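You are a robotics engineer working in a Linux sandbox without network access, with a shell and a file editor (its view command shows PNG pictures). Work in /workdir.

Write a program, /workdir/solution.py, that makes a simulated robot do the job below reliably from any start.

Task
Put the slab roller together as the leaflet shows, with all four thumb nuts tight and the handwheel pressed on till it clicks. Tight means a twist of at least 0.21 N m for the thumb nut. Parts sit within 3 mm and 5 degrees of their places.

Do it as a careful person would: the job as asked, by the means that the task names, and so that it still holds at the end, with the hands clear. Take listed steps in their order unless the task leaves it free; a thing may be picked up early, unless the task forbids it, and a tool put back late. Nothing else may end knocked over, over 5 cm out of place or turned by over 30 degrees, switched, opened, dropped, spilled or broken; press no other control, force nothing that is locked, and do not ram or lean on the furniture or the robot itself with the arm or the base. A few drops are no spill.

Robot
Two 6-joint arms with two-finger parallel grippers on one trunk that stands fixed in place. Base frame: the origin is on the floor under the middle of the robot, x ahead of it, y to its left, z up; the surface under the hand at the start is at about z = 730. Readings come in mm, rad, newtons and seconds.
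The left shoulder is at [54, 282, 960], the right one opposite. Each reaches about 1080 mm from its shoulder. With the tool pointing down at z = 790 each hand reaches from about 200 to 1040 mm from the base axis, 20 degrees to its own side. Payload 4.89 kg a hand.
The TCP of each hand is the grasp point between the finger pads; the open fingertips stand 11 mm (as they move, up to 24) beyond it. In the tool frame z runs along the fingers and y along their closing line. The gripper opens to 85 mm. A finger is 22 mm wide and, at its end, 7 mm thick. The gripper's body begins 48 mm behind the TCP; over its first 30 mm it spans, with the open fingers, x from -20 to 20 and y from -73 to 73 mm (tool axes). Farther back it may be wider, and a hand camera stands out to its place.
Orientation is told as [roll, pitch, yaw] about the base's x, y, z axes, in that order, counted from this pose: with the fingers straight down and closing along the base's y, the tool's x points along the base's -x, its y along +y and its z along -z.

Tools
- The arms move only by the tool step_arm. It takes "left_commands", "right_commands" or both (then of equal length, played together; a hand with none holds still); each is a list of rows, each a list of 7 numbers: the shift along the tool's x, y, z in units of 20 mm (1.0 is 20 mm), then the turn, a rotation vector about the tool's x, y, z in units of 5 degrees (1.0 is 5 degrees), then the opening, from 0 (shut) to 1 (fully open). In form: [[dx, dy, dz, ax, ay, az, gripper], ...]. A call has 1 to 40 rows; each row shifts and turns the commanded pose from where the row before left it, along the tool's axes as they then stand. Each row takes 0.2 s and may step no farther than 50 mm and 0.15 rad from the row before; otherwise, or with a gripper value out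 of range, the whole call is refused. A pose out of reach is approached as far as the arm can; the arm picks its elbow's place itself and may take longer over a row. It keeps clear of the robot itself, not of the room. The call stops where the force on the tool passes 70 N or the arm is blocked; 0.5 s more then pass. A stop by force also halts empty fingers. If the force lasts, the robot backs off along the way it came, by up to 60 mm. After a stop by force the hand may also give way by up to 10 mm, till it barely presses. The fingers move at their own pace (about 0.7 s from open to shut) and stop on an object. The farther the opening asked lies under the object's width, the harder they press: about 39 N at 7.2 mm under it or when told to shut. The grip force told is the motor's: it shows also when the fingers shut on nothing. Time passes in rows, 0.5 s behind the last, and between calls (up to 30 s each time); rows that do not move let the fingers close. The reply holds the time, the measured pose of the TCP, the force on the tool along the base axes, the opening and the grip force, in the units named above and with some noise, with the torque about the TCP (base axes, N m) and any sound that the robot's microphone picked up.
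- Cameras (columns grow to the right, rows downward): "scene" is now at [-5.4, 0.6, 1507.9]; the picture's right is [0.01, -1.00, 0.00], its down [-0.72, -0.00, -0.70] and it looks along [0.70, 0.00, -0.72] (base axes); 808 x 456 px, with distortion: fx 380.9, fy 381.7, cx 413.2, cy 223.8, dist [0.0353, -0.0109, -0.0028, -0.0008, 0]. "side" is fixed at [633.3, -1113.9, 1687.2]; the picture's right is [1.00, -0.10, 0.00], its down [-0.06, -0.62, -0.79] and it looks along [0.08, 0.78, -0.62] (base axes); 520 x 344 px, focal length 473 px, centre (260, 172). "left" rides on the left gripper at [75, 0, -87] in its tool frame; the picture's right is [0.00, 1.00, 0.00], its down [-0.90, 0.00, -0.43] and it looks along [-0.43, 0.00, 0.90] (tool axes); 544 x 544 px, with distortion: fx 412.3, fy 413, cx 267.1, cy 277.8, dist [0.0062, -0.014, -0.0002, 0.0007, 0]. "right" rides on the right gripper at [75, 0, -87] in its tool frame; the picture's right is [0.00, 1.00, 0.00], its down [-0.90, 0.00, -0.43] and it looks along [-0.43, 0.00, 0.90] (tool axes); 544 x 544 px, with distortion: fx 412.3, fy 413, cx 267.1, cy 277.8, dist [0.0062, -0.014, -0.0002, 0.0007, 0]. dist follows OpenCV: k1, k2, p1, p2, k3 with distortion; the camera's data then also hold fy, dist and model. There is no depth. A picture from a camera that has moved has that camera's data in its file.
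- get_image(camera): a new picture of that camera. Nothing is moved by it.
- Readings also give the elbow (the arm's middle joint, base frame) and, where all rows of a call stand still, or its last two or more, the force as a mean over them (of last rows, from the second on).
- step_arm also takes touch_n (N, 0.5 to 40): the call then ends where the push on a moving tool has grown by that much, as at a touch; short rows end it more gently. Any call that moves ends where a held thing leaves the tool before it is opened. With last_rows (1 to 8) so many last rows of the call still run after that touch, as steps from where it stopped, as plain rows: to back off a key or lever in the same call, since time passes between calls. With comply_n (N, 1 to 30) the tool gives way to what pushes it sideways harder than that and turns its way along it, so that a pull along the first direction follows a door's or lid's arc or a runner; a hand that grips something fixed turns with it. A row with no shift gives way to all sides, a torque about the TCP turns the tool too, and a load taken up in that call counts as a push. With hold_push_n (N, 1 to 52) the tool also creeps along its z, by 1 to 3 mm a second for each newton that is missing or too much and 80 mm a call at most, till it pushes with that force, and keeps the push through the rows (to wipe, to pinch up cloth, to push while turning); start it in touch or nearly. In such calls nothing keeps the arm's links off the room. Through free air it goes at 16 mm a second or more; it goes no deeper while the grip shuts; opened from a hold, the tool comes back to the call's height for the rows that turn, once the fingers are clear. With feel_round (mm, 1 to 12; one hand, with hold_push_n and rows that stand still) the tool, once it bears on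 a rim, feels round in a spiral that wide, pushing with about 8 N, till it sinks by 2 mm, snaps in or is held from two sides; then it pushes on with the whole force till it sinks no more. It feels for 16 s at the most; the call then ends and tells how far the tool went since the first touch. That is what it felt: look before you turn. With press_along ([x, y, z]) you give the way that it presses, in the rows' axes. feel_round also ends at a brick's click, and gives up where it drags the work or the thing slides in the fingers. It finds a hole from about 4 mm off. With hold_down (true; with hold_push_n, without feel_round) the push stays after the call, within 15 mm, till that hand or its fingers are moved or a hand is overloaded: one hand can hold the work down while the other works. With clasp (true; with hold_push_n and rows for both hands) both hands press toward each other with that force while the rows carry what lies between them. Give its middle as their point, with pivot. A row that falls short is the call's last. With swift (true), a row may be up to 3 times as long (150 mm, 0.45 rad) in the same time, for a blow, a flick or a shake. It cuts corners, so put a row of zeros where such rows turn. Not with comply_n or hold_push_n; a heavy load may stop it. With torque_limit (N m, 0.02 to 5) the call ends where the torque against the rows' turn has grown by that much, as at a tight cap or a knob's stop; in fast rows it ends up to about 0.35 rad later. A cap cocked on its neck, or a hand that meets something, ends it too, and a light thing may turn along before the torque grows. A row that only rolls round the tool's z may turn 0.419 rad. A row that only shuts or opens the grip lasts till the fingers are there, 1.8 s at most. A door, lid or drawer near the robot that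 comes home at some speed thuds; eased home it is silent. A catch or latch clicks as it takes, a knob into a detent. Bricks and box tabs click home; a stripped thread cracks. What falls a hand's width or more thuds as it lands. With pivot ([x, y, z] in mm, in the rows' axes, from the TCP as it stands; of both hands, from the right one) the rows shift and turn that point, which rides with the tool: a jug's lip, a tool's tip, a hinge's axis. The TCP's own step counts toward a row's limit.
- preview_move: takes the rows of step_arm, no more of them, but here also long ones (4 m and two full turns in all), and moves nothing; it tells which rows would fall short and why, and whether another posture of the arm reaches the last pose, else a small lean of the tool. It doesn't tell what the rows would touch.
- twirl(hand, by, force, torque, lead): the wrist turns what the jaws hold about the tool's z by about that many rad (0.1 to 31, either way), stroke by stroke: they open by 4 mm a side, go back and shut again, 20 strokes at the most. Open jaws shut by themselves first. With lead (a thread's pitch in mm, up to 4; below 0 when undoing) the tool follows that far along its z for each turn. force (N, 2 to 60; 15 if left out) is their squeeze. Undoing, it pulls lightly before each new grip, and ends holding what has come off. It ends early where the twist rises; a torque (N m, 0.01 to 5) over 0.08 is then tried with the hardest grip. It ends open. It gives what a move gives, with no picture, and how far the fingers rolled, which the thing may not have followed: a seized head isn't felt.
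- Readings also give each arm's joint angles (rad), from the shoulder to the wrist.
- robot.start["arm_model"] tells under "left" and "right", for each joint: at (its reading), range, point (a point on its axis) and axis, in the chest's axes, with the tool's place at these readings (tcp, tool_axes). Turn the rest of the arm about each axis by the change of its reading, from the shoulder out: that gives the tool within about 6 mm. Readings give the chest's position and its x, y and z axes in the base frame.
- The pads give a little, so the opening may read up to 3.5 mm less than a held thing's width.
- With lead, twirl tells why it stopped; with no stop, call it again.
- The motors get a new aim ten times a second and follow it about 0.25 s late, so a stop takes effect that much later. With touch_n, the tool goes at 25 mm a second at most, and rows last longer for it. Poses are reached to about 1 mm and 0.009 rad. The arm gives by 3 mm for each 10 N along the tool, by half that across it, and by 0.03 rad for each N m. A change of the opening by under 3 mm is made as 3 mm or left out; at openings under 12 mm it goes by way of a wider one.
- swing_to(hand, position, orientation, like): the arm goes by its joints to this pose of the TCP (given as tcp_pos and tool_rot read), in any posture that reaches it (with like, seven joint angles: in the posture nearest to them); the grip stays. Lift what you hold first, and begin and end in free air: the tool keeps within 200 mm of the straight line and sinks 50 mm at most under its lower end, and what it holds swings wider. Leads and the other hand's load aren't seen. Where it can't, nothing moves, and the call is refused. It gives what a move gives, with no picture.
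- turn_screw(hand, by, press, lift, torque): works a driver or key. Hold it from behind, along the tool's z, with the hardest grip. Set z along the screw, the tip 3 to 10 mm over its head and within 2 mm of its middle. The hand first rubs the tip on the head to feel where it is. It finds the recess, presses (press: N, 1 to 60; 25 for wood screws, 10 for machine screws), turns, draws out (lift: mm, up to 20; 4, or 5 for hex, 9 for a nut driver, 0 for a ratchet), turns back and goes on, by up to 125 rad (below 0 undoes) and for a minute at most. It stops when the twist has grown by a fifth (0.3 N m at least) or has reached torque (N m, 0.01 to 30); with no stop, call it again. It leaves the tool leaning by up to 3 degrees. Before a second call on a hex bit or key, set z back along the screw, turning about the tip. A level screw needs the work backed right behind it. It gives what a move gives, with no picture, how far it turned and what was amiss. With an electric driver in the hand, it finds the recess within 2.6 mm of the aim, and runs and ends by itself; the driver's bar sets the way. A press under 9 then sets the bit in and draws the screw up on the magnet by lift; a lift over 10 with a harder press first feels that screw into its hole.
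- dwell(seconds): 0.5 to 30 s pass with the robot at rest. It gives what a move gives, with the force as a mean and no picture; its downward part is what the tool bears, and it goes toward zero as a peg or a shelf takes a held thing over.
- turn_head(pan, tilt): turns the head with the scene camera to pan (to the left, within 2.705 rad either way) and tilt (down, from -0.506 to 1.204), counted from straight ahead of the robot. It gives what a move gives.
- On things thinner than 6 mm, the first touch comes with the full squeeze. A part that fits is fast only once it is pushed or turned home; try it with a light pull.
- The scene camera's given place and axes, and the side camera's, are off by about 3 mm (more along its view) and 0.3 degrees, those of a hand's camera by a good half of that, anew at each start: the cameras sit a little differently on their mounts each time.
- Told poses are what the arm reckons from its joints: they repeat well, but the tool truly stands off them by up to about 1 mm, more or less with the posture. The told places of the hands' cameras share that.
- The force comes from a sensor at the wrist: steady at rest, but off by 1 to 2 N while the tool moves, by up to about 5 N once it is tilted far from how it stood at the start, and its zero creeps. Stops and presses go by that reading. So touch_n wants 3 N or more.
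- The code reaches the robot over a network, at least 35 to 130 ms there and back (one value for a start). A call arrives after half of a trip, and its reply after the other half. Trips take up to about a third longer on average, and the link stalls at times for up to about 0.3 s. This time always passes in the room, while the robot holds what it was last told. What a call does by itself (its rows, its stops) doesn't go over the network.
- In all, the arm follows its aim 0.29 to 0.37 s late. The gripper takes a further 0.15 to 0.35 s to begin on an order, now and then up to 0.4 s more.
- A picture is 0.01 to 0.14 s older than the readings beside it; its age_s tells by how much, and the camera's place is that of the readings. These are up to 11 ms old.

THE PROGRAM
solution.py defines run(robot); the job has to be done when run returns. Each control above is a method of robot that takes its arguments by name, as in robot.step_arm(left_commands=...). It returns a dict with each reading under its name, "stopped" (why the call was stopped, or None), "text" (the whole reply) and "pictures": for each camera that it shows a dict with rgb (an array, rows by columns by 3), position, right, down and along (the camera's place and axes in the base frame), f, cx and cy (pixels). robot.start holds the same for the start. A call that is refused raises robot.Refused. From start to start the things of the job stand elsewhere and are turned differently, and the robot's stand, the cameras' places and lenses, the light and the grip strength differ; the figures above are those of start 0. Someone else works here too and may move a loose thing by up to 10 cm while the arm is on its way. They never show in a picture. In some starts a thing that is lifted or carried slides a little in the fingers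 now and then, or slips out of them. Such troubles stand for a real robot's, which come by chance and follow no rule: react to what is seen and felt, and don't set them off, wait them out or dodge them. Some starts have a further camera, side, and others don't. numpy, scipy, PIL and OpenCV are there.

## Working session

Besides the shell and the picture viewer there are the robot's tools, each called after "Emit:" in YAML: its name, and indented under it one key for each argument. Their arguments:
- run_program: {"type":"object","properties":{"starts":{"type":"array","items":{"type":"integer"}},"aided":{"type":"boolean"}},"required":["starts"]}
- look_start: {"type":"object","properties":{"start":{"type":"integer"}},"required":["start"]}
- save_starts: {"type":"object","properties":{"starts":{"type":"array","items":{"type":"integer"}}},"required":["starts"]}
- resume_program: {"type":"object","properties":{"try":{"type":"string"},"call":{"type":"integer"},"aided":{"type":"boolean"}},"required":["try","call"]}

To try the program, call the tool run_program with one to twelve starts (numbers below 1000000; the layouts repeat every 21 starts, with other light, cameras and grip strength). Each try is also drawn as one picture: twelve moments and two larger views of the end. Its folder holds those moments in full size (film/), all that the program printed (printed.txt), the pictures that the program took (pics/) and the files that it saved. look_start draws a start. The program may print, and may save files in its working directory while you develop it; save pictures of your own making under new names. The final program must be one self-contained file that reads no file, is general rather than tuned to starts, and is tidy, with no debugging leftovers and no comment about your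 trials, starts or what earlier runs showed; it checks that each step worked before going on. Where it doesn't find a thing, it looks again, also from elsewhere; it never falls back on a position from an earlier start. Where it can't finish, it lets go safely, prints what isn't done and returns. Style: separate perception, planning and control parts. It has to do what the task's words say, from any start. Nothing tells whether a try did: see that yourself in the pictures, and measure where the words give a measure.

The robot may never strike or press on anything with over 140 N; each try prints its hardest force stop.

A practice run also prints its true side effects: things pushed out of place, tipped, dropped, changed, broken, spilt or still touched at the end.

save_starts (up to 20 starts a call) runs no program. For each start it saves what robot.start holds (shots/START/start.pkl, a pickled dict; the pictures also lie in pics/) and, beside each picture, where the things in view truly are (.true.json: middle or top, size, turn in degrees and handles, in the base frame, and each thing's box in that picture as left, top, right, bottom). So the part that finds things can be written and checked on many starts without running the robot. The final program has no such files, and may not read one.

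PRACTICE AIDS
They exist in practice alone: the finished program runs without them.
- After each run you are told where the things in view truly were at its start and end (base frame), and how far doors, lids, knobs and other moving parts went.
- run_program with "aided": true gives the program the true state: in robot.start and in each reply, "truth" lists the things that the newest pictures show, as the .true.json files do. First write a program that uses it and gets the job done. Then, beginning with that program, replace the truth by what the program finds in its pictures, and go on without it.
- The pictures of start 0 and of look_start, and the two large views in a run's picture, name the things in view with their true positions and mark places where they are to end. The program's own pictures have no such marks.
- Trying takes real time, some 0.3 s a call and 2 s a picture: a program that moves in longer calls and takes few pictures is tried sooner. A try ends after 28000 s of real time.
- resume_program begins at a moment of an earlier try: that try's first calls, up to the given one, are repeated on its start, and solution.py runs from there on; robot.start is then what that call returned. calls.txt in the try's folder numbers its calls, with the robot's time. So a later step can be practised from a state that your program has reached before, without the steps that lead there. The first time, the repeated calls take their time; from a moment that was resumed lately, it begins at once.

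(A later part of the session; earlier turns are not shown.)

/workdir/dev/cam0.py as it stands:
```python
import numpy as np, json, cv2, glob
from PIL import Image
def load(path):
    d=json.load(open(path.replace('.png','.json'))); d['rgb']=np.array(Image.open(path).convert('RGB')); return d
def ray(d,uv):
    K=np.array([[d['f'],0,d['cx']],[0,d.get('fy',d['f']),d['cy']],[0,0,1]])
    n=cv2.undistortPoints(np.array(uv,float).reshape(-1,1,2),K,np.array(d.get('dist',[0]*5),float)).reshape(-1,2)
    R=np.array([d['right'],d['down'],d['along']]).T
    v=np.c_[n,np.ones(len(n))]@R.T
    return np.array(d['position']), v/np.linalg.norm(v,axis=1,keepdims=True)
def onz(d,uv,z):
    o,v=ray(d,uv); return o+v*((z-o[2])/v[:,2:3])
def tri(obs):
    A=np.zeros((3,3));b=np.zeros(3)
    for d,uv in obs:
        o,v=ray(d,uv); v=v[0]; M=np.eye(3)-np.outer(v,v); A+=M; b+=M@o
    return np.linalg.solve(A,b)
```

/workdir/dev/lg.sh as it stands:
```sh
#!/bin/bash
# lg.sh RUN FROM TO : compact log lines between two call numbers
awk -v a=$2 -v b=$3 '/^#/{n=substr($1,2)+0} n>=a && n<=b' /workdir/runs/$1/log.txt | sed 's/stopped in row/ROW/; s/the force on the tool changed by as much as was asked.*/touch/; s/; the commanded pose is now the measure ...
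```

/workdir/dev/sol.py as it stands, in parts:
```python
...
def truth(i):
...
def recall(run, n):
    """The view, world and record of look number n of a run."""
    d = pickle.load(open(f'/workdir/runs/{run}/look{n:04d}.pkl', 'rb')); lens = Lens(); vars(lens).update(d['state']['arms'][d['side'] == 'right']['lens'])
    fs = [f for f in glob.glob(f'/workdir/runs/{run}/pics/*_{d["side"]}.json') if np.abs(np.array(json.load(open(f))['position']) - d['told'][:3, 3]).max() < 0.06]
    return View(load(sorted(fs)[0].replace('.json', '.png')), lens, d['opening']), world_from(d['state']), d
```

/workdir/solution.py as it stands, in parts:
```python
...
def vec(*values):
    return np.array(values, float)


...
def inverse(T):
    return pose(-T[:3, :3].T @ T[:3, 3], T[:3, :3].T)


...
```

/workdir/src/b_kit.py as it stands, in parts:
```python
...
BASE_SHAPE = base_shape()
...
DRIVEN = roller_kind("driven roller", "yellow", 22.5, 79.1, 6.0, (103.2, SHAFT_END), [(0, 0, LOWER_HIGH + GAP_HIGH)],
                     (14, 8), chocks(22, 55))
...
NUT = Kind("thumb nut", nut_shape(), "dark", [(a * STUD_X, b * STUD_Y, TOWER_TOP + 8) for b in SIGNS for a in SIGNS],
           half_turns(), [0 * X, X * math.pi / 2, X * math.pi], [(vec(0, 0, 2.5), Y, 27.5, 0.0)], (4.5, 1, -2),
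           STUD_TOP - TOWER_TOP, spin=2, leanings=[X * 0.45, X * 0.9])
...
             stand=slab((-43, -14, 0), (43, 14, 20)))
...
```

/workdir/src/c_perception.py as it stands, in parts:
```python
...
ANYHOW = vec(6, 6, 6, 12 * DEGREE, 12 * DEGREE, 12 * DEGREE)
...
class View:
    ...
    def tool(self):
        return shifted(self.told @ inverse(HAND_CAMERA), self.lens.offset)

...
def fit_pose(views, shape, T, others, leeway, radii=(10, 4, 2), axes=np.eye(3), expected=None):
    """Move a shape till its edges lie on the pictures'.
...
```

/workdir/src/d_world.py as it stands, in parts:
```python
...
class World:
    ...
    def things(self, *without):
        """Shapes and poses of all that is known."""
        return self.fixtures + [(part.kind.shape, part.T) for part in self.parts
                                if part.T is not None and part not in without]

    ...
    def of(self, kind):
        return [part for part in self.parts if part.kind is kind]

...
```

Emit:
resume_program:
  try: "008_start1"
  call: 155

```text
start 1: the program ran to its end; ended at 353 s after 48 calls; force stops 0; side effects: none; picture: runs/011_start1/film.png
truly, at the start (base frame, mm): lower bearing block middle [518.0, 208.0, 758.0], turned 82.0 degrees; lower bearing block middle [683.0, 223.0, 758.0], turned -90.0 degrees; gap block middle [490.0, 37.0, 767.0], turned 176.0 degrees; gap block middle [661.0, 273.0, 767.0], turned 72.0 degrees; bearing cap middle [464.0, 294.0, 767.0], turned -170.0 degrees; bearing cap middle [683.0, 329.0, 767.0], turned -90.0 degrees; plain roller middle [509.0, -197.0, 764.0], turned 180.0 degrees; driven roller middle [584.0, -218.0, 764.0], turned 180.0 degrees; feed roller middle [514.0, 437.0, 755.0], turned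 180.0 degrees; feed roller middle [576.0, 437.0, 755.0], turned 180.0 degrees; feed roller middle [638.0, 437.0, 755.0], turned 180.0 degrees; feed roller middle [700.0, 437.0, 755.0], turned 180.0 degrees; guard bar middle [650.0, -205.0, 748.0], turned -90.0 degrees; thumb nut middle [860.0, -22.0, 738.0], turned 121.0 degrees; thumb nut middle [773.0, -250.0, 750.0], turned 50.0 degrees; thumb nut middle [824.0, -115.0, 741.0], turned 134.0 degrees
truly, at the end (base frame, mm): lower bearing block middle [658.0, -29.0, 772.0], turned 89.0 degrees; lower bearing block middle [658.0, 156.0, 772.0], turned -90.0 degrees; gap block middle [658.0, -29.0, 813.0], turned -90.0 degrees; gap block middle [658.0, 156.0, 813.0], turned 90.0 degrees; bearing cap middle [659.0, -28.0, 864.0], turned -90.0 degrees; bearing cap middle [658.0, 156.0, 864.0], turned -90.0 degrees; plain roller middle [658.0, 64.0, 788.0], turned 0.0 degrees; driven roller middle [658.0, 45.0, 838.0], turned -180.0 degrees; feed roller middle [514.0, 437.0, 755.0], turned 180.0 degrees; feed roller middle [576.0, 437.0, 755.0], turned 180.0 degrees; feed roller middle [638.0, 437.0, 755.0], turned 180.0 degrees; feed roller middle [700.0, 437.0, 755.0], turned 180.0 degrees; guard bar middle [650.0, -205.0, 748.0], turned -90.0 degrees; thumb nut middle [860.0, -22.0, 738.0], turned 121.0 degrees; thumb nut middle [773.0, -250.0, 750.0], turned 50.0 degrees; thumb nut middle [824.0, -115.0, 741.0], turned 134.0 degrees
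```

```bash
cd /workdir; dev/lg.sh 011_start1 163 400 | sed 's/ e\[[^]]*\] r\[[^]]*\]//; s/, tilt: [^]]*\]//' | awk '/^#/{printf "\n"} {printf "%s", $0}' | cut -c1-220; tail -3 runs/011_start1/printed.txt
```

```text
#163 305.0 r [743.7 -303.5 866.2] F[0.1 0.1 -1.3] M[-0.01 0.01 -0.01] o11.5/0 
#164 307.4 r [657.1 -111.1 882.4] F[-0.4 0. -0.2] M[0.01 -0.06 0. ] o11.5/0 
#165 look right bias [-0.07 -0.38 -0.56] in hand 0.95 [0.2 -0.03 -0.02 -0. 0. 0.24] base 0.92 [0.04 -0.1 0.05 -0. 0. -0.08]
#166 308.7 r [657.8 -102. 882.7] F[-0.5 -0.9 -0.2] M[0.14 -0.09 -0.01] o11.5/0 
#167 310.4 r [658. -82.5 882.6] F[0.1 -7.6 -0.2] M[-0.02 0. 0.01] o11.5/0 {'touch_n': 8}  [-0.25 -0.5 -0.03] []
#168 311.3 r [658.5 -82.2 882.5] F[-0.8 -11.3 0.5] M[-0.17 0.13 0.04] o11.5/0  [0.25 -0.2 -0.13] []
#169 312.2 r [658.6 -81.6 882.7] F[0.1 -13.6 1.1] M[-0.17 0.05 0.02] o11.5/0  [0.35 0.4 0.07] []
#170 313.2 r [658.6 -80.9 882.7] F[0.1 -15.6 1.5] M[-0.24 0.13 0.01] o11.5/0  [0.35 1.1 0.07] []
#171 314.1 r [658.8 -80.1 883.1] F[-0.1 -17.1 2.1] M[-0.45 0.14 0.01] o11.5/0  [0.55 1.9 0.47] []
#172 315.0 r [658.7 -79.5 883.2] F[-0.9 -18.5 3.7] M[-0.42 0.16 0.04] o11.5/0  [0.45 2.5 0.57] []
#173 315.9 r [658.8 -77.6 883.4] F[-2.2 -19.3 3.1] M[-0.27 0.03 0.12] o12.1/0  [0.55 4.4 0.77] []
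#174 316.9 r [658.9 -77.5 883.5] F[-2.1 -22.2 3.4] M[-0.33 0.05 0.17] o12.1/0  [0.65 4.5 0.87] []
#175 317.8 r [658.9 -77.3 883.5] F[-2.2 -25. 3.9] M[-0.38 0.03 0.19] o12.1/0  [0.65 4.7 0.87] []
#176 318.7 r [659.2 -77.1 883.5] F[-4.1 -30.6 5.1] M[-0.38 0.08 0.24] o12.1/0  [0.95 4.9 0.87] []
#177 look right bias [-0.31 0.02 -0.41] base 0.81 [-0.23 -0.18 0.72 -0. 0. -0.01]
#178 320.2 r [658. -79.1 883. ] F[0.7 1. -0.2] M[0.02 -0.18 -0.04] o12.1/0  [-0.29 2.91 0.32] []
#179 321.1 r [658.2 -82. 883.2] F[0.3 -0.6 0.2] M[0.03 0.01 -0.01] o11.5/0  [-0.09 0.01 0.52] []
#180 322.0 r [658.1 -82.8 883.2] F[0.3 0.8 0.1] M[-0.07 0. -0.01] o11.5/0  [-0.19 -0.79 0.52] []
#181 323.0 r [658.4 -84.3 883. ] F[0. 0.5 -0.4] M[-0.04 0. -0.01] o11.5/0  [0.11 -2.29 0.32] []
#182 323.9 r [658.7 -85.4 883.2] F[-0.3 0.6 -0.7] M[-0.03 -0.03 -0.01] o11.5/0  [0.41 -3.39 0.52] []
#183 325.0 r [658.1 -81.3 883.3] F[-0.1 -6.1 0.7] M[0.08 -0.06 -0.01] o11.5/0  [-0.19 0.71 0.62] []
#184 327.2 r [658.1 -81.6 883.3] F[-0.4 -0.1 0.3] M[0.04 -0.07 -0.01] o20.1/20 
#185 328.9 r [658.7 -79.4 950.8] F[0.2 -0.4 0. ] M[0.06 0.01 -0.03] o20.1/20 
#186 look right bias [-0.37 -0.13 -0.66] base 0.7 [-0.1 0.14 0.61 -0. -0. 0.04]
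#187 330.4 r [658.6 -79.4 950.4] F[0. -0.5 -0.2] M[0.08 -0.01 -0.02] o0.0/0  [0. 0.5 -0.87] [0.03 21.74 -15.66]
#188 333.9 r [656.8 -134.6 854.4] F[-0.4 -0.6 1.3] M[-0.01 -0.05 -0.02] o0.0/0 
#189 look right bias [0.58 -0.12 -0.82]
#190 336.1 r [658.2 -109.2 854.5] F[-0.8 -2.4 0.5] M[0.04 -0.11 -0.05] o0.0/0 {'touch_n': 5} ROW 6 (right hand): touch [0.99 0.54 -0.18] ROW 6 (right hand): touch
#191 337.1 r [658.2 -109. 854.5] F[-0.7 -6.2 0.5] M[-0.03 -0.11 -0.05] o0.0/0  [0.99 0.74 -0.18] []
#192 338.0 r [658.1 -108.9 854.6] F[-0.5 -9.6 0.7] M[-0.04 -0.09 -0.04] o0.0/0  [0.89 0.84 -0.08] []
#193 338.9 r [658.1 -108.7 854.6] F[-0.4 -12.2 0.6] M[-0.11 -0.07 -0.03] o0.0/0  [0.89 1.04 -0.08] []
#194 339.8 r [658.1 -108.6 854.5] F[-0.4 -15.3 0.6] M[-0.13 -0.07 -0.04] o0.0/0  [0.89 1.14 -0.18] []
#195 340.8 r [658.4 -108.4 854.6] F[-2.4 -21. 0.5] M[-0.16 -0.04 0.01] o0.0/0  [1.19 1.34 -0.08] []
#196 341.7 r [658.3 -107.6 855. ] F[-1.3 -19.1 2.9] M[-0.34 -0.05 -0.03] o0.0/0 heard: snap [1.09 2.14 0.32] heard: snap ['heard']
#197 342.6 r [658.4 -107.4 855.1] F[-3.7 -23.7 3.2] M[-0.27 -0.05 0.02] o0.0/0  [1.19 2.34 0.42] []
#198 343.6 r [658.6 -107.2 855.2] F[-3.8 -28.2 3.3] M[-0.39 -0.01 0.04] o0.0/0  [1.39 2.54 0.52] []
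#199 345.5 r [657.9 -127.5 854.3] F[-0.4 0.6 1. ] M[-0.13 -0.06 -0.05] o0.0/0 
#200 349.1 r [638.3 -61.6 967.5] F[0.7 0.2 -0.4] M[-0.01 0.08 -0.01] o85.2/85 
#201 look right bias [-0.23 -0.11 -0.46]
#202 352.4 r [657.4 -118.3 953.7] F[-0.3 0.1 -0.4] M[0.01 -0.04 -0.03] o85.2/85 
#203 look right bias [0.04 -0.51 -0.33]calls 203 real 174 cpu 2
```

```bash
cd /workdir/dev; cat > t_wheel4.py <<'EOF'
from sol import *
for run,ns in (('011_start1',(165,)),('011_start1',(186,)),('011_start1',(201,203))):
    vs=[recall(run,n)[0] for n in ns]; v,W,d=recall(run,ns[0]); wh=W.of(WHEEL)[0]; dr=W.of(DRIVEN)[0]
    B,_=fit_pose(vs,BASE_SHAPE,W.base,W.things(wh)[1:],vec(1,1,.4,1e-4,1e-4,.003),(8,4,2))
    T0=v.tool@d['held'] if d['part'] is not None else W.base@WHEEL.seats[0]
    T,s=fit_pose(vs,WHEEL.shape,T0,W.things(wh),ANYHOW/2,(14,8,4,2))
    D,s2=fit_pose(vs,DRIVEN.shape,dr.T,W.things(wh,dr)+[(WHEEL.shape,T)],ANYHOW/4,(8,4,2))
    print(run,ns,round(s,2),(inverse(B)@T)[:3,3],(inverse(B)@T)[:3,1],'driven',round(s2,2),(inverse(B)@D)[:3,3])
for i in range(20):
    tr,b=truth(i); print(i,b[:2].round(),[(tuple((T[:3,3]-b).round().astype(int).tolist()),round(t['tilt']),round(t['yaw'])) for k,T,t in tr if k is NUT])
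EOF
python t_wheel4.py
```

```text
011_start1 (165,) 0.95 [  -0.86 -174.06   82.67] [0. 1. 0.] driven 0.87 [-0.32  1.61 82.68]
011_start1 (186,) 0.89 [   0.18 -144.97   82.6 ] [-0.    1.    0.01] driven 1.0 [ 0.45 -0.12 81.55]
011_start1 (201, 203) 0.47 [   0.41 -143.99   81.99] [-0.  1.  0.] driven 0.96 [ 0.12 -0.87 82.92]
0 [758. -37.] [((50, -178, -6), 0, 90), ((41, -262, -6), 0, 57), ((165, 56, -14), 57, 70)]
1 [658.  63.] [((202, -85, -18), 0, 121), ((115, -313, -6), 0, 50), ((166, -178, -15), 24, 134)]
2 [658. -87.] [((50, -178, -6), 0, 90), ((167, -233, -16), 25, -76), ((176, -8, -18), 0, 109)]
3 [658. -37.] [((186, -144, -18), 0, 48), ((145, -298, -6), 0, 119), ((115, -212, -6), 0, 166)]
4 [ 658. -137.] [((188, -154, -18), 0, 97), ((46, -272, -6), 0, 86), ((58, -217, -6), 0, 87)]
5 [708. -87.] [((176, -101, -18), 0, -42), ((35, -303, -6), 0, 161), ((177, 82, -18), 0, -98)]
6 [758. -87.] [((176, 10, -18), 0, -11), ((183, -288, -18), 0, 119), ((208, -108, -18), 0, 161)]
7 [658.  13.] [((181, -202, -18), 0, -24), ((80, -300, -6), 0, 61), ((191, -104, -18), 0, 9)]
8 [ 758. -137.] [((201, -183, -18), 0, -87), ((107, -284, -6), 0, 67), ((197, -130, -18), 0, 86)]
9 [658.  13.] [((127, -174, -6), 0, -147), ((178, -261, -18), 0, -178), ((185, -156, -18), 0, 133)]
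10 [658. -87.] [((165, 92, -14), 51, 74), ((59, -294, -6), 0, 75), ((152, -147, -6), 0, -33)]
11 [758.  13.] [((170, -19, -18), 0, -50), ((166, -318, -12), 90, 53), ((47, -184, -6), 0, 146)]
12 [808.  13.] [((197, 68, -18), 0, -125), ((115, -306, -6), 0, 127), ((185, -183, -18), 0, 55)]
13 [ 658. -137.] [((166, -153, -15), 26, -36), ((197, -281, -18), 0, 139), ((202, -62, -18), 0, -43)]
14 [608.  13.] [((191, -8, -18), 0, -27), ((166, -288, -14), 49, -26), ((171, -201, -13), 90, -90)]
15 [658. -87.] [((144, -173, -6), 0, 132), ((171, -279, -13), 90, -61), ((181, -37, -18), 0, -85)]
16 [708. -37.] [((188, -155, -18), 0, 71), ((65, -240, -6), 0, -155), ((167, -215, -16), 24, 106)]
17 [658. -87.] [((89, -182, -6), 0, -21), ((92, -302, -6), 0, -69), ((174, -90, -18), 0, 11)]
18 [708.  13.] [((180, 29, -18), 0, -54), ((172, -237, -18), 0, -52), ((172, -78, -18), 0, 24)]
19 [608.  13.] [((175, -124, -18), 0, -147), ((89, -311, -6), 0, -110), ((201, -71, -18), 0, -50)]
```

```bash
cd /workdir; ls; ls src dev runs; wc -l src/*; cat src/a_geometry.py
```

```text
build.py
dev
pics
runs
shots
solution.py
src
start0
dev:
cam0.py
chk1.py
colstat.py
exp_lib.py
fit_all.py
fit_base.py
fit_base_def.py
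fit_fing.py
fit_wheel.py
geofit.py
leaf.py
lg.sh
lib0.py
mont.py
rect_grip.py
sol.py
t_base.py
t_chock.py
t_find.py
t_leaf.py
t_leaf2.py
t_mask.py
t_plan.py
t_wheel.py
t_wheel2.py
t_wheel3.py
t_wheel4.py
wrap.py
x_nut.py
x_survey.py
x_wheel.py

runs:
002_start1
003_start1
004_start1
005_start14
006_start1
007_start0
007_start11
007_start12
007_start14
008_start1
009_start1
010_start1
011_start1

src:
a_geometry.py
b_kit.py
c_perception.py
d_world.py
e_planning.py
f_control.py
g_job.py
  228 src/a_geometry.py
  253 src/b_kit.py
  453 src/c_perception.py
  132 src/d_world.py
  341 src/e_planning.py
   95 src/f_control.py
  246 src/g_job.py
 1748 total
import collections
import functools
import itertools
import math

import cv2
import numpy as np
from scipy.spatial import cKDTree
from scipy.spatial.transform import Rotation

# =====================================================================================
# Geometry.  Lengths are in mm, angles in rad; a pose is a 4 x 4 matrix.
# =====================================================================================

X, Y, Z = np.eye(3)
TOOL_DOWN = np.diag([-1.0, 1.0, -1.0])


def vec(*values):
    return np.array(values, float)


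def unit(v):
    return v / max(np.linalg.norm(v), 1e-9)


def turn(rotvec):
    return cv2.Rodrigues(np.array(rotvec, float))[0]


def turn_of(R):
    return Rotation.from_matrix(R).as_rotvec()


def pose(p=(0, 0, 0), R=None):
    T = np.eye(4)
    T[:3, 3] = p
    if R is not None:
        T[:3, :3] = R
    return T


def inverse(T):
    return pose(-T[:3, :3].T @ T[:3, 3], T[:3, :3].T)


def apply(T, points):
    return np.asarray(points, float) @ T[:3, :3].T + T[:3, 3]


def shifted(T, by):
    return pose(T[:3, 3] + by, T[:3, :3])


def turned(T, rotvec, about=None):
    """T turned about a point (its own origin if none is given), by a vector in the outer frame."""
    about = T[:3, 3] if about is None else about
    R = turn(rotvec)
    return pose(about + R @ (T[:3, 3] - about), R @ T[:3, :3])


def swing(a, b):
    """The least rotation vector that takes direction a to direction b."""
    axis = np.cross(unit(a), unit(b))
    angle = math.atan2(np.linalg.norm(axis), unit(a) @ unit(b))
    if np.linalg.norm(axis) < 1e-9:
        axis = np.cross(a, X if abs(unit(a)[0]) < 0.9 else Y)
    return unit(axis) * angle


def gap(A, B):
    """Distance and angle between two poses."""
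    return np.linalg.norm(A[:3, 3] - B[:3, 3]), np.linalg.norm(turn_of(A[:3, :3].T @ B[:3, :3]))


def wrap(angle, period=2 * math.pi):
    return (angle + period / 2) % period - period / 2


def heading(v):
    return math.atan2(v[1], v[0])


def tool_pose(p, yaw=0.0, lean=0.0):
    """The tool pointing down; a positive lean swings the fingers away from the camera's side."""
    return pose(p, turn(Z * yaw) @ turn(-Y * lean) @ TOOL_DOWN)


class Shape:
    """A thing as boxes and rods (which hide and block) and as edges (which show in pictures)."""

    SPACING = 3.0

    def __init__(self):
        self.boxes, self.rods, self.outlined = [], [], []
        self.points, self.tangents = np.zeros((0, 3)), np.zeros((0, 3))

    def _add(self, points, tangents):
        self.points = np.vstack([self.points, points])
        self.tangents = np.vstack([self.tangents, np.broadcast_to(tangents, points.shape)])

    def line(self, a, b):
        a, b = vec(*a), vec(*b)
        length = np.linalg.norm(b - a)
        n = max(1, int(length / self.SPACING - 0.6))
        self._add(a + np.outer(np.arange(1, n + 1) / (n + 1), b - a), (b - a) / length)

    def ring(self, centre, axis, radius, start=0.0, end=2 * math.pi):
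        n = max(4, int((end - start) * max(3.3, radius / self.SPACING) + 0.3))
        a = start + (end - start) * (np.arange(n) + 0.5) / n
        u, v = np.eye(3)[(axis + 1) % 3], np.eye(3)[(axis + 2) % 3]
        self._add(vec(*centre) + radius * (np.outer(np.cos(a), u) + np.outer(np.sin(a), v)),
                  np.outer(-np.sin(a), u) + np.outer(np.cos(a), v))

    def box(self, lo, hi, edges=True):
        lo, hi = np.minimum(vec(*lo), vec(*hi)), np.maximum(vec(*lo), vec(*hi))
        self.boxes.append((lo, hi))
        if edges:
            for axis, ends in itertools.product(range(3), itertools.product((lo, hi), repeat=2)):
                a = lo.copy()
                for other, end in zip(((axis + 1) % 3, (axis + 2) % 3), ends):
                    a[other] = end[other]
                b = a.copy()
                b[axis] = hi[axis]
                self.line(a, b)

    def rod(self, start, axis, length, radius, sides=True, ends=(0, 1)):
        rod = (vec(*start), axis, length, radius)
        self.rods.append(rod)
        if sides:
            self.outlined.append(rod)
        for end in ends:
            self.ring(rod[0] + np.eye(3)[axis] * length * end, axis, radius)

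    def edges(self, eye):
        """Points on the edges and their directions, with the rods' outlines as seen from eye."""
        points, tangents = [self.points], [self.tangents]
        for start, axis, length, radius in self.outlined:
            along = np.eye(3)[axis]
            out = eye - start - along * (eye - start)[axis]
            distance = np.linalg.norm(out)
            if distance > radius * 1.05:
                n = max(1, int(length / self.SPACING - 0.6))
                line = start + np.outer(np.arange(1, n + 1) / (n + 1) * length, along)
                c = radius / distance
                for side in (-1, 1):
                    points.append(line + c * (c * out + side * math.sqrt(1 - c * c) * np.cross(along, out)))
                    tangents.append(np.tile(along, (n, 1)))
        return np.vstack(points), np.vstack(tangents)

    def spans(self):
        """The middles and the half sizes of the boxes, by axis."""
        lo, hi = np.array(self.boxes, np.float32).reshape(-1, 2, 3).transpose(1, 2, 0)[..., None]
        return (lo + hi) / 2, (hi - lo) / 2

    def bundles(self):
        """The rods along each axis: the axes (their own last), their middles, half lengths and radii."""
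        bundles = []
        for axis in {rod[1] for rod in self.rods}:
            order = [axis - 2, axis - 1, axis]
            rows = np.array([[*(start + np.eye(3)[axis] * length / 2)[order], length / 2, radius]
                             for start, along, length, radius in self.rods if along == axis], np.float32).T[..., None]
            bundles.append((order, rows[:3], rows[3], rows[4]))
        return bundles

    def corners(self):
        return np.vstack(self.hulls() or [self.points])

    def bounds(self):
        return self.corners.min(0), self.corners.max(0)

    def hides(self, eye, points, grow=-0.3):
        """Which points lie behind or within the shape, seen from eye (all in the shape's frame)."""
        ray, q = (eye - points).T.astype(np.float32)[:, None], points.T.astype(np.float32)[:, None]
        ray = np.where(np.abs(ray) < 1e-6, np.float32(1e-6), ray)
        middles, halves = self.spans
        passing, within = (middles - q) / ray, (halves + grow) / np.abs(ray)
        crossings = [((passing - within).max(0), (passing + within).min(0))]
        for order, middles, halves, radii in self.bundles:
            p, d = q[order] - middles, ray[order]
            passing, within = -p[2] / d[2], (halves + grow) / np.abs(d[2])
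            dd = d[0] ** 2 + d[1] ** 2
            nearest = -(p[0] * d[0] + p[1] * d[1]) / dd
            root = ((radii + grow) ** 2 - (p[0] * d[1] - p[1] * d[0]) ** 2 / dd) / dd
            half = np.sqrt(np.maximum(root, 0))
            crossings.append((np.maximum(passing - within, nearest - half), np.minimum(passing + within, nearest + half)))
        return np.vstack([np.maximum(enter, 0) < np.minimum(leave, 1) for enter, leave in crossings]).any(0)

    def distance(self, points):
        """Distance of points from the shape, below zero within it."""
        q = points.T.astype(np.float32)[:, None]
        outside = [np.abs(q - self.spans[0]) - self.spans[1]]
        for order, middles, halves, radii in self.bundles:
            p = q[order] - middles
            outside.append(np.array([np.hypot(p[0], p[1]) - radii, np.abs(p[2]) - halves]))
        return np.vstack([np.sqrt((np.maximum(d, 0) ** 2).sum(0)) + np.minimum(d.max(0), 0) for d in outside]).min(0)

    def hulls(self):
        """For each box and rod, points whose convex hull it is."""
        hulls = [np.array(list(itertools.product(*zip(lo, hi)))) for lo, hi in self.boxes]
        a = np.linspace(0, 2 * math.pi, 12, endpoint=False)
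        for start, axis, length, radius in self.rods:
            u, v = np.eye(3)[(axis + 1) % 3], np.eye(3)[(axis + 2) % 3]
            circle = start + 1.03 * radius * (np.outer(np.cos(a), u) + np.outer(np.sin(a), v))
            hulls.append(np.vstack([circle, circle + np.eye(3)[axis] * length]))
        return hulls

    @functools.lru_cache(None)
    def skin(self, spacing):
        """Points spread over the surfaces of the boxes and rods."""
        points = []
        for lo, hi in self.boxes:
            axes = [np.linspace(a, b, max(2, math.ceil((b - a) / spacing) + 1)) for a, b in zip(lo, hi)]
            grid = np.stack(np.meshgrid(*axes), -1).reshape(-1, 3)
            points.append(grid[(np.isclose(grid, lo) | np.isclose(grid, hi)).any(1)])
        for start, axis, length, radius in self.rods:
            a = np.linspace(0, 2 * math.pi, max(6, math.ceil(2 * math.pi * radius / spacing)), endpoint=False)
            u, v = np.eye(3)[(axis + 1) % 3], np.eye(3)[(axis + 2) % 3]
            circle = start + radius * (np.outer(np.cos(a), u) + np.outer(np.sin(a), v))
            for s in np.linspace(0, length, max(2, math.ceil(length / spacing) + 1)):
                points.append(circle + np.eye(3)[axis] * s)
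        return np.vstack(points)
```

```bash
cd /workdir; cat src/b_kit.py
```

```text
# =====================================================================================
# The kit.  The base's frame has its origin in the middle of the plate's top, x away from
# the orange strip and y to the left.  In its seat each part's axes lie along the base's.
# =====================================================================================

PLATE_X, PLATE_Y, PLATE_THICK = 128.7, 114.7, 14.0
STUD_X, STUD_Y, STUD_TOP, STUD_RADIUS = 36.0, 92.0, 139.0, 4.0
HOLE_RADIUS, GROOVE, PIN = 4.7, 6.5, 11.0
LOWER_HIGH, GAP_HIGH, CAP_HIGH = 32.0, 51.0, 39.7
TOWER_TOP = LOWER_HIGH + GAP_HIGH + CAP_HIGH
NOTCH_X, NOTCH_FLOOR = (56.0, 100.0), 36.0
SHAFT_END = 144.0
WHEEL_RADIUS, HUB_RADIUS, HUB_FACE = 54.6, 12.8, 18.1
BOARD_THICK = 12.0
LEAFLET_WIDE, LEAFLET_HIGH, LEAFLET_LEAN = 420.0, 305.0, math.radians(31)
NOMINAL_TABLE = 730.0
SIGNS = (-1, 1)


def base_shape():
    s = Shape()
    s.box((-PLATE_X, -PLATE_Y, -PLATE_THICK), (PLATE_X, PLATE_Y, 0), edges=False)
    s.line((9 - PLATE_X, -110, 0), (9 - PLATE_X, 110, 0))
    steps = [42.0] + [x + side * 4.7 for x in NOTCH_X for side in SIGNS] + [114.0]
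    heights = [46.0, NOTCH_FLOOR, 46.0, NOTCH_FLOOR, 46.0]
    for a in SIGNS:
        s.line((a * PLATE_X, -PLATE_Y, 0), (a * PLATE_X, PLATE_Y, 0))
        s.line((-PLATE_X, a * PLATE_Y, 0), (PLATE_X, a * PLATE_Y, 0))
        for b in SIGNS:
            s.rod((a * STUD_X, b * STUD_Y, 0), 2, STUD_TOP - 1, STUD_RADIUS, ends=())
            s.ring((a * STUD_X, b * STUD_Y, STUD_TOP), 2, STUD_RADIUS - 1)
            inner, outer = b * 63.1, b * 72.9
            for x0, x1, z in zip(steps, steps[1:], heights):
                s.box((a * x0, inner, 0), (a * x1, outer, z), edges=False)
                for y in (inner, outer):
                    s.line((a * x0, y, z), (a * x1, y, z))
            for x in steps:
                s.line((a * x, inner, heights[0]), (a * x, outer, heights[0]))
                for y in (inner, outer):
                    s.line((a * x, y, 0 if x in (steps[0], steps[-1]) else NOTCH_FLOOR), (a * x, y, heights[0]))
    return s


def block_shape(high, grooved, pin=False):
    """A bearing block; grooved tells the faces with a groove (1 the top, -1 the underside)."""
    s, h = Shape(), high / 2
    s.box((-50, -11, -h), (50, 11, h), edges=False)
    for a, face in itertools.product(SIGNS, SIGNS):
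        stop = GROOVE if face in grooved else 0.0
        s.ring((a * STUD_X, 0, face * h), 2, HOLE_RADIUS)
        s.line((a * 50, -11, face * h), (a * 50, 11, face * h))
        s.line((a * 50, face * 11, -h), (a * 50, face * 11, h))
        for b in SIGNS:
            s.line((a * 50, b * 11, face * h), (a * stop, b * 11, face * h))
        if face in grooved:
            s.line((a * stop, -11, face * h), (a * stop, 11, face * h))
            s.ring((0, a * 11, face * h), 1, GROOVE - 0.1, face * math.pi / 2, (face + 2) * math.pi / 2)
    if pin:
        s.rod((0, 0, h), 2, PIN - 1, 4.0, ends=())
    return s


def roller_shape(radius, half, shaft, left, right):
    s = Shape()
    s.rod((0, -half, 0), 1, 2 * half, radius)
    s.rod((0, half, 0), 1, left - half, shaft, ends=(1,))
    s.rod((0, -right, 0), 1, right - half, shaft, ends=(0,))
    return s


def guard_shape():
    s = Shape()
    s.box((-12, -103, -6), (12, 103, 6))
    for a, face in itertools.product(SIGNS, SIGNS):
        s.ring((0, a * STUD_Y, face * 6), 2, HOLE_RADIUS)
    return s


def nut_shape():
    s = Shape()
    s.rod((0, 0, -3), 2, 11, 13.7)
    s.rod((0, 0, -8), 2, 5, 7.8, ends=(0,))
    for face in SIGNS:
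        s.ring((0, 0, face * 8), 2, 4.2)
    return s


def wheel_shape():
    s = Shape()
    for a in np.linspace(0, 2 * math.pi, 40, endpoint=False):
        s.rod((49.7 * math.cos(a), -5.5, 49.7 * math.sin(a)), 1, 11, 4.6, sides=False, ends=())
    for side in SIGNS:
        s.ring((0, side * 5.8, 0), 1, WHEEL_RADIUS - 1)
        s.ring((0, side * 5.5, 0), 1, 44.8)
    s.outlined += [(vec(0, y, 0), 1, 2.0, WHEEL_RADIUS) for y in np.linspace(-4, 2, 9)]
    s.outlined += [(vec(0, y, 0), 1, 2.0, HUB_RADIUS) for y in np.linspace(7, 14, 6)]
    s.rod((0, -6, 0), 1, HUB_FACE + 6, HUB_RADIUS, sides=False, ends=(1,))
    s.ring((0, HUB_FACE, 0), 1, 6.3)
    return s


def slab(lo, hi):
    s = Shape()
    s.box(lo, hi)
    return s


def half_turns(*axes):
    return [np.eye(3)] + [turn(axis * math.pi) for axis in axes]


def chocks(x, y):
    s = Shape()
    for a, b in itertools.product(SIGNS, SIGNS):
        s.box((a * (x - 7), b * y - 5, 0), (a * x, b * y + 5, 5))
    return s


class Kind:
    """A kind of part.

    flips are the turns that leave it as it was, and spin is the axis it is round about, if any.
    rests are the ways it can lie on a flat top: the usual one, then those ever farther from it.
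    A pinch is a point between two faces, the direction across them, their distance and a cost;
    bites tell how far the fingertips may reach past that point.  From entry mm before its seat
    on, the part may touch the machine.  stand is what holds it on the board at first.
    """

    def __init__(self, name, shape, colour, seats, flips, rests, pinches, bites, entry, spin=None, leanings=(),
                 stand=None):
        self.name, self.shape, self.colour, self.spin, self.stand = name, shape, colour, spin, stand
        self.seats, self.flips, self.entry = [pose(seat) for seat in seats], flips, entry
        self.pinches, self.bites = pinches, bites
        self.rests, self.leanings = [turn(rest) for rest in rests], [turn(rest) for rest in leanings]
        self.skin = shape.skin(4.0)
        self.reach = np.linalg.norm(self.skin, axis=1).max()

    def alike(self, T):
        """The poses that look the same as T."""
        spins = [np.eye(3)] if self.spin is None else [turn(np.eye(3)[self.spin] * a * math.pi / 12) for a in range(24)]
        return [T @ pose(R=flip @ spin) for flip in self.flips for spin in spins]

    def height(self, R):
        """How far the middle stands over the lowest point."""
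        return -(self.skin @ R[2]).min()

    def rest_of(self, T):
        """Which of the rests a pose is, or None if it leans."""
        for index, rest in enumerate(self.rests):
            for flip in self.flips:
                up, wanted = (T[:3, :3] @ flip)[2], rest[2]
                if (up @ wanted > 0.985 if self.spin is None else abs(math.asin(np.clip(up[self.spin], -1, 1))
                                                                      - math.asin(wanted[self.spin])) < 0.17):
                    return index
        return None

    def nearest(self, T, like):
        """Of the poses that look the same as T, the one that is turned least from like."""
        options = [T[:3, :3] @ flip for flip in self.flips]
        if self.spin is not None:
            options = [turn(swing(like[:3, self.spin], R[:, self.spin])) @ like[:3, :3] for R in options]
        return pose(T[:3, 3], max(options, key=lambda R: np.trace(like[:3, :3].T @ R)))


def block_kind(name, colour, high, below, grooved, pin=False):
    flips = half_turns(X, Y, Z) if len(grooved) == 2 else half_turns(Z)
    rests = [0 * X, Y * math.pi / 2, X * math.pi / 2] + ([] if pin or len(grooved) == 2 else [X * math.pi])
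    pinches = [(vec(x, 0, z), Y, 22.0, abs(x) / 20) for x in (0, -5, 5, -10, 10, -22, 22, -38, 38)
               for z in (high / 2 - 10, 10 - high / 2)]
    pinches += [(vec(x, y, 0), Z, high, 1.0) for x in (-22, 22, -38, 38) for y in (-2, 2)]
    return Kind(name, block_shape(high, grooved, pin), colour, [(0, b * STUD_Y, below + high / 2) for b in SIGNS],
                flips, rests, pinches, (10, 4), STUD_TOP - below)


def roller_kind(name, colour, radius, half, shaft, ends, seats, bites, stand):
    return Kind(name, roller_shape(radius, half, shaft, *ends), colour, seats,
                half_turns(Z) if ends[0] == ends[1] else half_turns(), [0 * X],
                [(vec(0, y, 0), X, 2 * radius, abs(y) / 15) for y in (0, -15, 15, -32, 32)], bites, radius + 6,
                spin=1, stand=stand)


BASE_SHAPE = base_shape()
LEAFLET_SHAPE = slab((0, -LEAFLET_WIDE / 2, 0), (4, LEAFLET_WIDE / 2, LEAFLET_HIGH))
LOWER = block_kind("lower bearing block", "dark", LOWER_HIGH, 0.0, (1,))
GAP = block_kind("gap block", "orange", GAP_HIGH, LOWER_HIGH, (1, -1))
CAP = block_kind("bearing cap", "blue", CAP_HIGH, LOWER_HIGH + GAP_HIGH, (-1,), pin=True)
PLAIN = roller_kind("plain roller", "pale", 22.5, 79.1, 6.0, (103.2, 103.2), [(0, 0, LOWER_HIGH)], (14, 8),
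                    chocks(22, 55))
DRIVEN = roller_kind("driven roller", "yellow", 22.5, 79.1, 6.0, (103.2, SHAFT_END), [(0, 0, LOWER_HIGH + GAP_HIGH)],
                     (14, 8), chocks(22, 55))
FEED = roller_kind("feed roller", "pale", 12.9, 60.0, 4.0, (73.8, 73.8),
                   [(a * x, 0, NOTCH_FLOOR + 4) for x in NOTCH_X for a in SIGNS], (7, 4.5), chocks(16, 40))
GUARD = Kind("guard bar", guard_shape(), "yellow", [(0, 0, TOWER_TOP + 6)], half_turns(X, Y, Z),
             [0 * X, Y * math.pi / 2],
             [(vec(0, y, 0), axis, wide, abs(y) / 20) for y in (0, -20, 20, -45, 45)
              for axis, wide in ((X, 24.0), (Z, 12.0))], (3, 0), PIN)
NUT = Kind("thumb nut", nut_shape(), "dark", [(a * STUD_X, b * STUD_Y, TOWER_TOP + 8) for b in SIGNS for a in SIGNS],
           half_turns(), [0 * X, X * math.pi / 2, X * math.pi], [(vec(0, 0, 2.5), Y, 27.5, 0.0)], (4.5, 1, -2),
           STUD_TOP - TOWER_TOP, spin=2, leanings=[X * 0.45, X * 0.9])
WHEEL = Kind("handwheel", wheel_shape(), "red", [(0, -SHAFT_END - 1, LOWER_HIGH + GAP_HIGH)], half_turns(),
             [0 * X, X * math.pi / 2, -X * math.pi / 2], [(vec(0, 0, 49), Y, 12.0, 0.0)], (30, 18), 17.0, spin=1,
             stand=slab((-43, -14, 0), (43, 14, 20)))
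STEPS = [LOWER, PLAIN, GAP, DRIVEN, CAP, NUT, FEED, GUARD, WHEEL]


# ---- The hand, in the tool's frame ---------------------------------------------------

FULL_OPENING = 85.0
CAMERA_SLANT = math.radians(25.5)
HAND_CAMERA = pose((75, 0, -87.2), turn(-Y * CAMERA_SLANT) @ turn(Z * math.pi / 2))


def fingertip(opening):
    """How far the fingertips stand beyond the TCP."""
    return math.sqrt(57.0 ** 2 - (opening / 2 - 5.5) ** 2) - 32.3


@functools.lru_cache(None)
def hand_shape(opening, whole=True):
    """The gripper at an opening; without whole, only what its own camera can see of it."""
    s, h, t = Shape(), opening / 2, fingertip(opening)
    knuckle = -66 - 26 * (opening / FULL_OPENING) ** 1.3
    for b in SIGNS:
        s.box((-11, b * h, t - 38), (11, b * (h + 7.5), t), edges=False)
        s.box((-9, b * (h + 7), t - 40), (9, b * (h + 14), t - 5), edges=False)
        s.box((-14, b * h, t - 54), (14, b * (h + 19), t - 37), edges=False)
        s.box((-14, b * h, t - 55), (14, b * (h + 34), t - 42), edges=False)
        for start, end, wide in (((h + 10, t - 50), (13, -80), 18.5), ((h + 27, t - 51), (62, knuckle + 4), 14.0)):
            for y, z in np.linspace(start, end, 5)[1:]:
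                s.box((-wide, b * (y - 7), z - 6), (wide, b * (y + 7), z + 6), edges=False)
    s.box((-20, -26, -62), (20, 26, -47), edges=False)
    s.box((-20, -45, -101), (20, 45, -60), edges=False)
    if whole:
        s.box((-57, -18, -122), (-30, 18, -82), edges=False)
        s.box((64, -14, -116), (100, 14, -81), edges=False)
        s.box((37, -6, -128), (70, 6, -102), edges=False)
        s.rod((0, 0, -290), 2, 190, 39.0, sides=False, ends=())
    return s


def pad_edges():
    """The edges of the wide open finger pads that the hand's own camera sees."""
    s = Shape()
    s.SPACING = 1.0
    for b in SIGNS:
        inner, outer = b * 42.55, b * 49.15
        s.line((11, outer, -25), (11, outer, 8))
        s.line((-11, inner, -25), (-11, inner, 8))
        s.line((8, inner, 11.15), (-8, inner, 11.15))
        s.line((8.7, inner + b, 11.15), (8.7, outer, 11.15))
    return s
```

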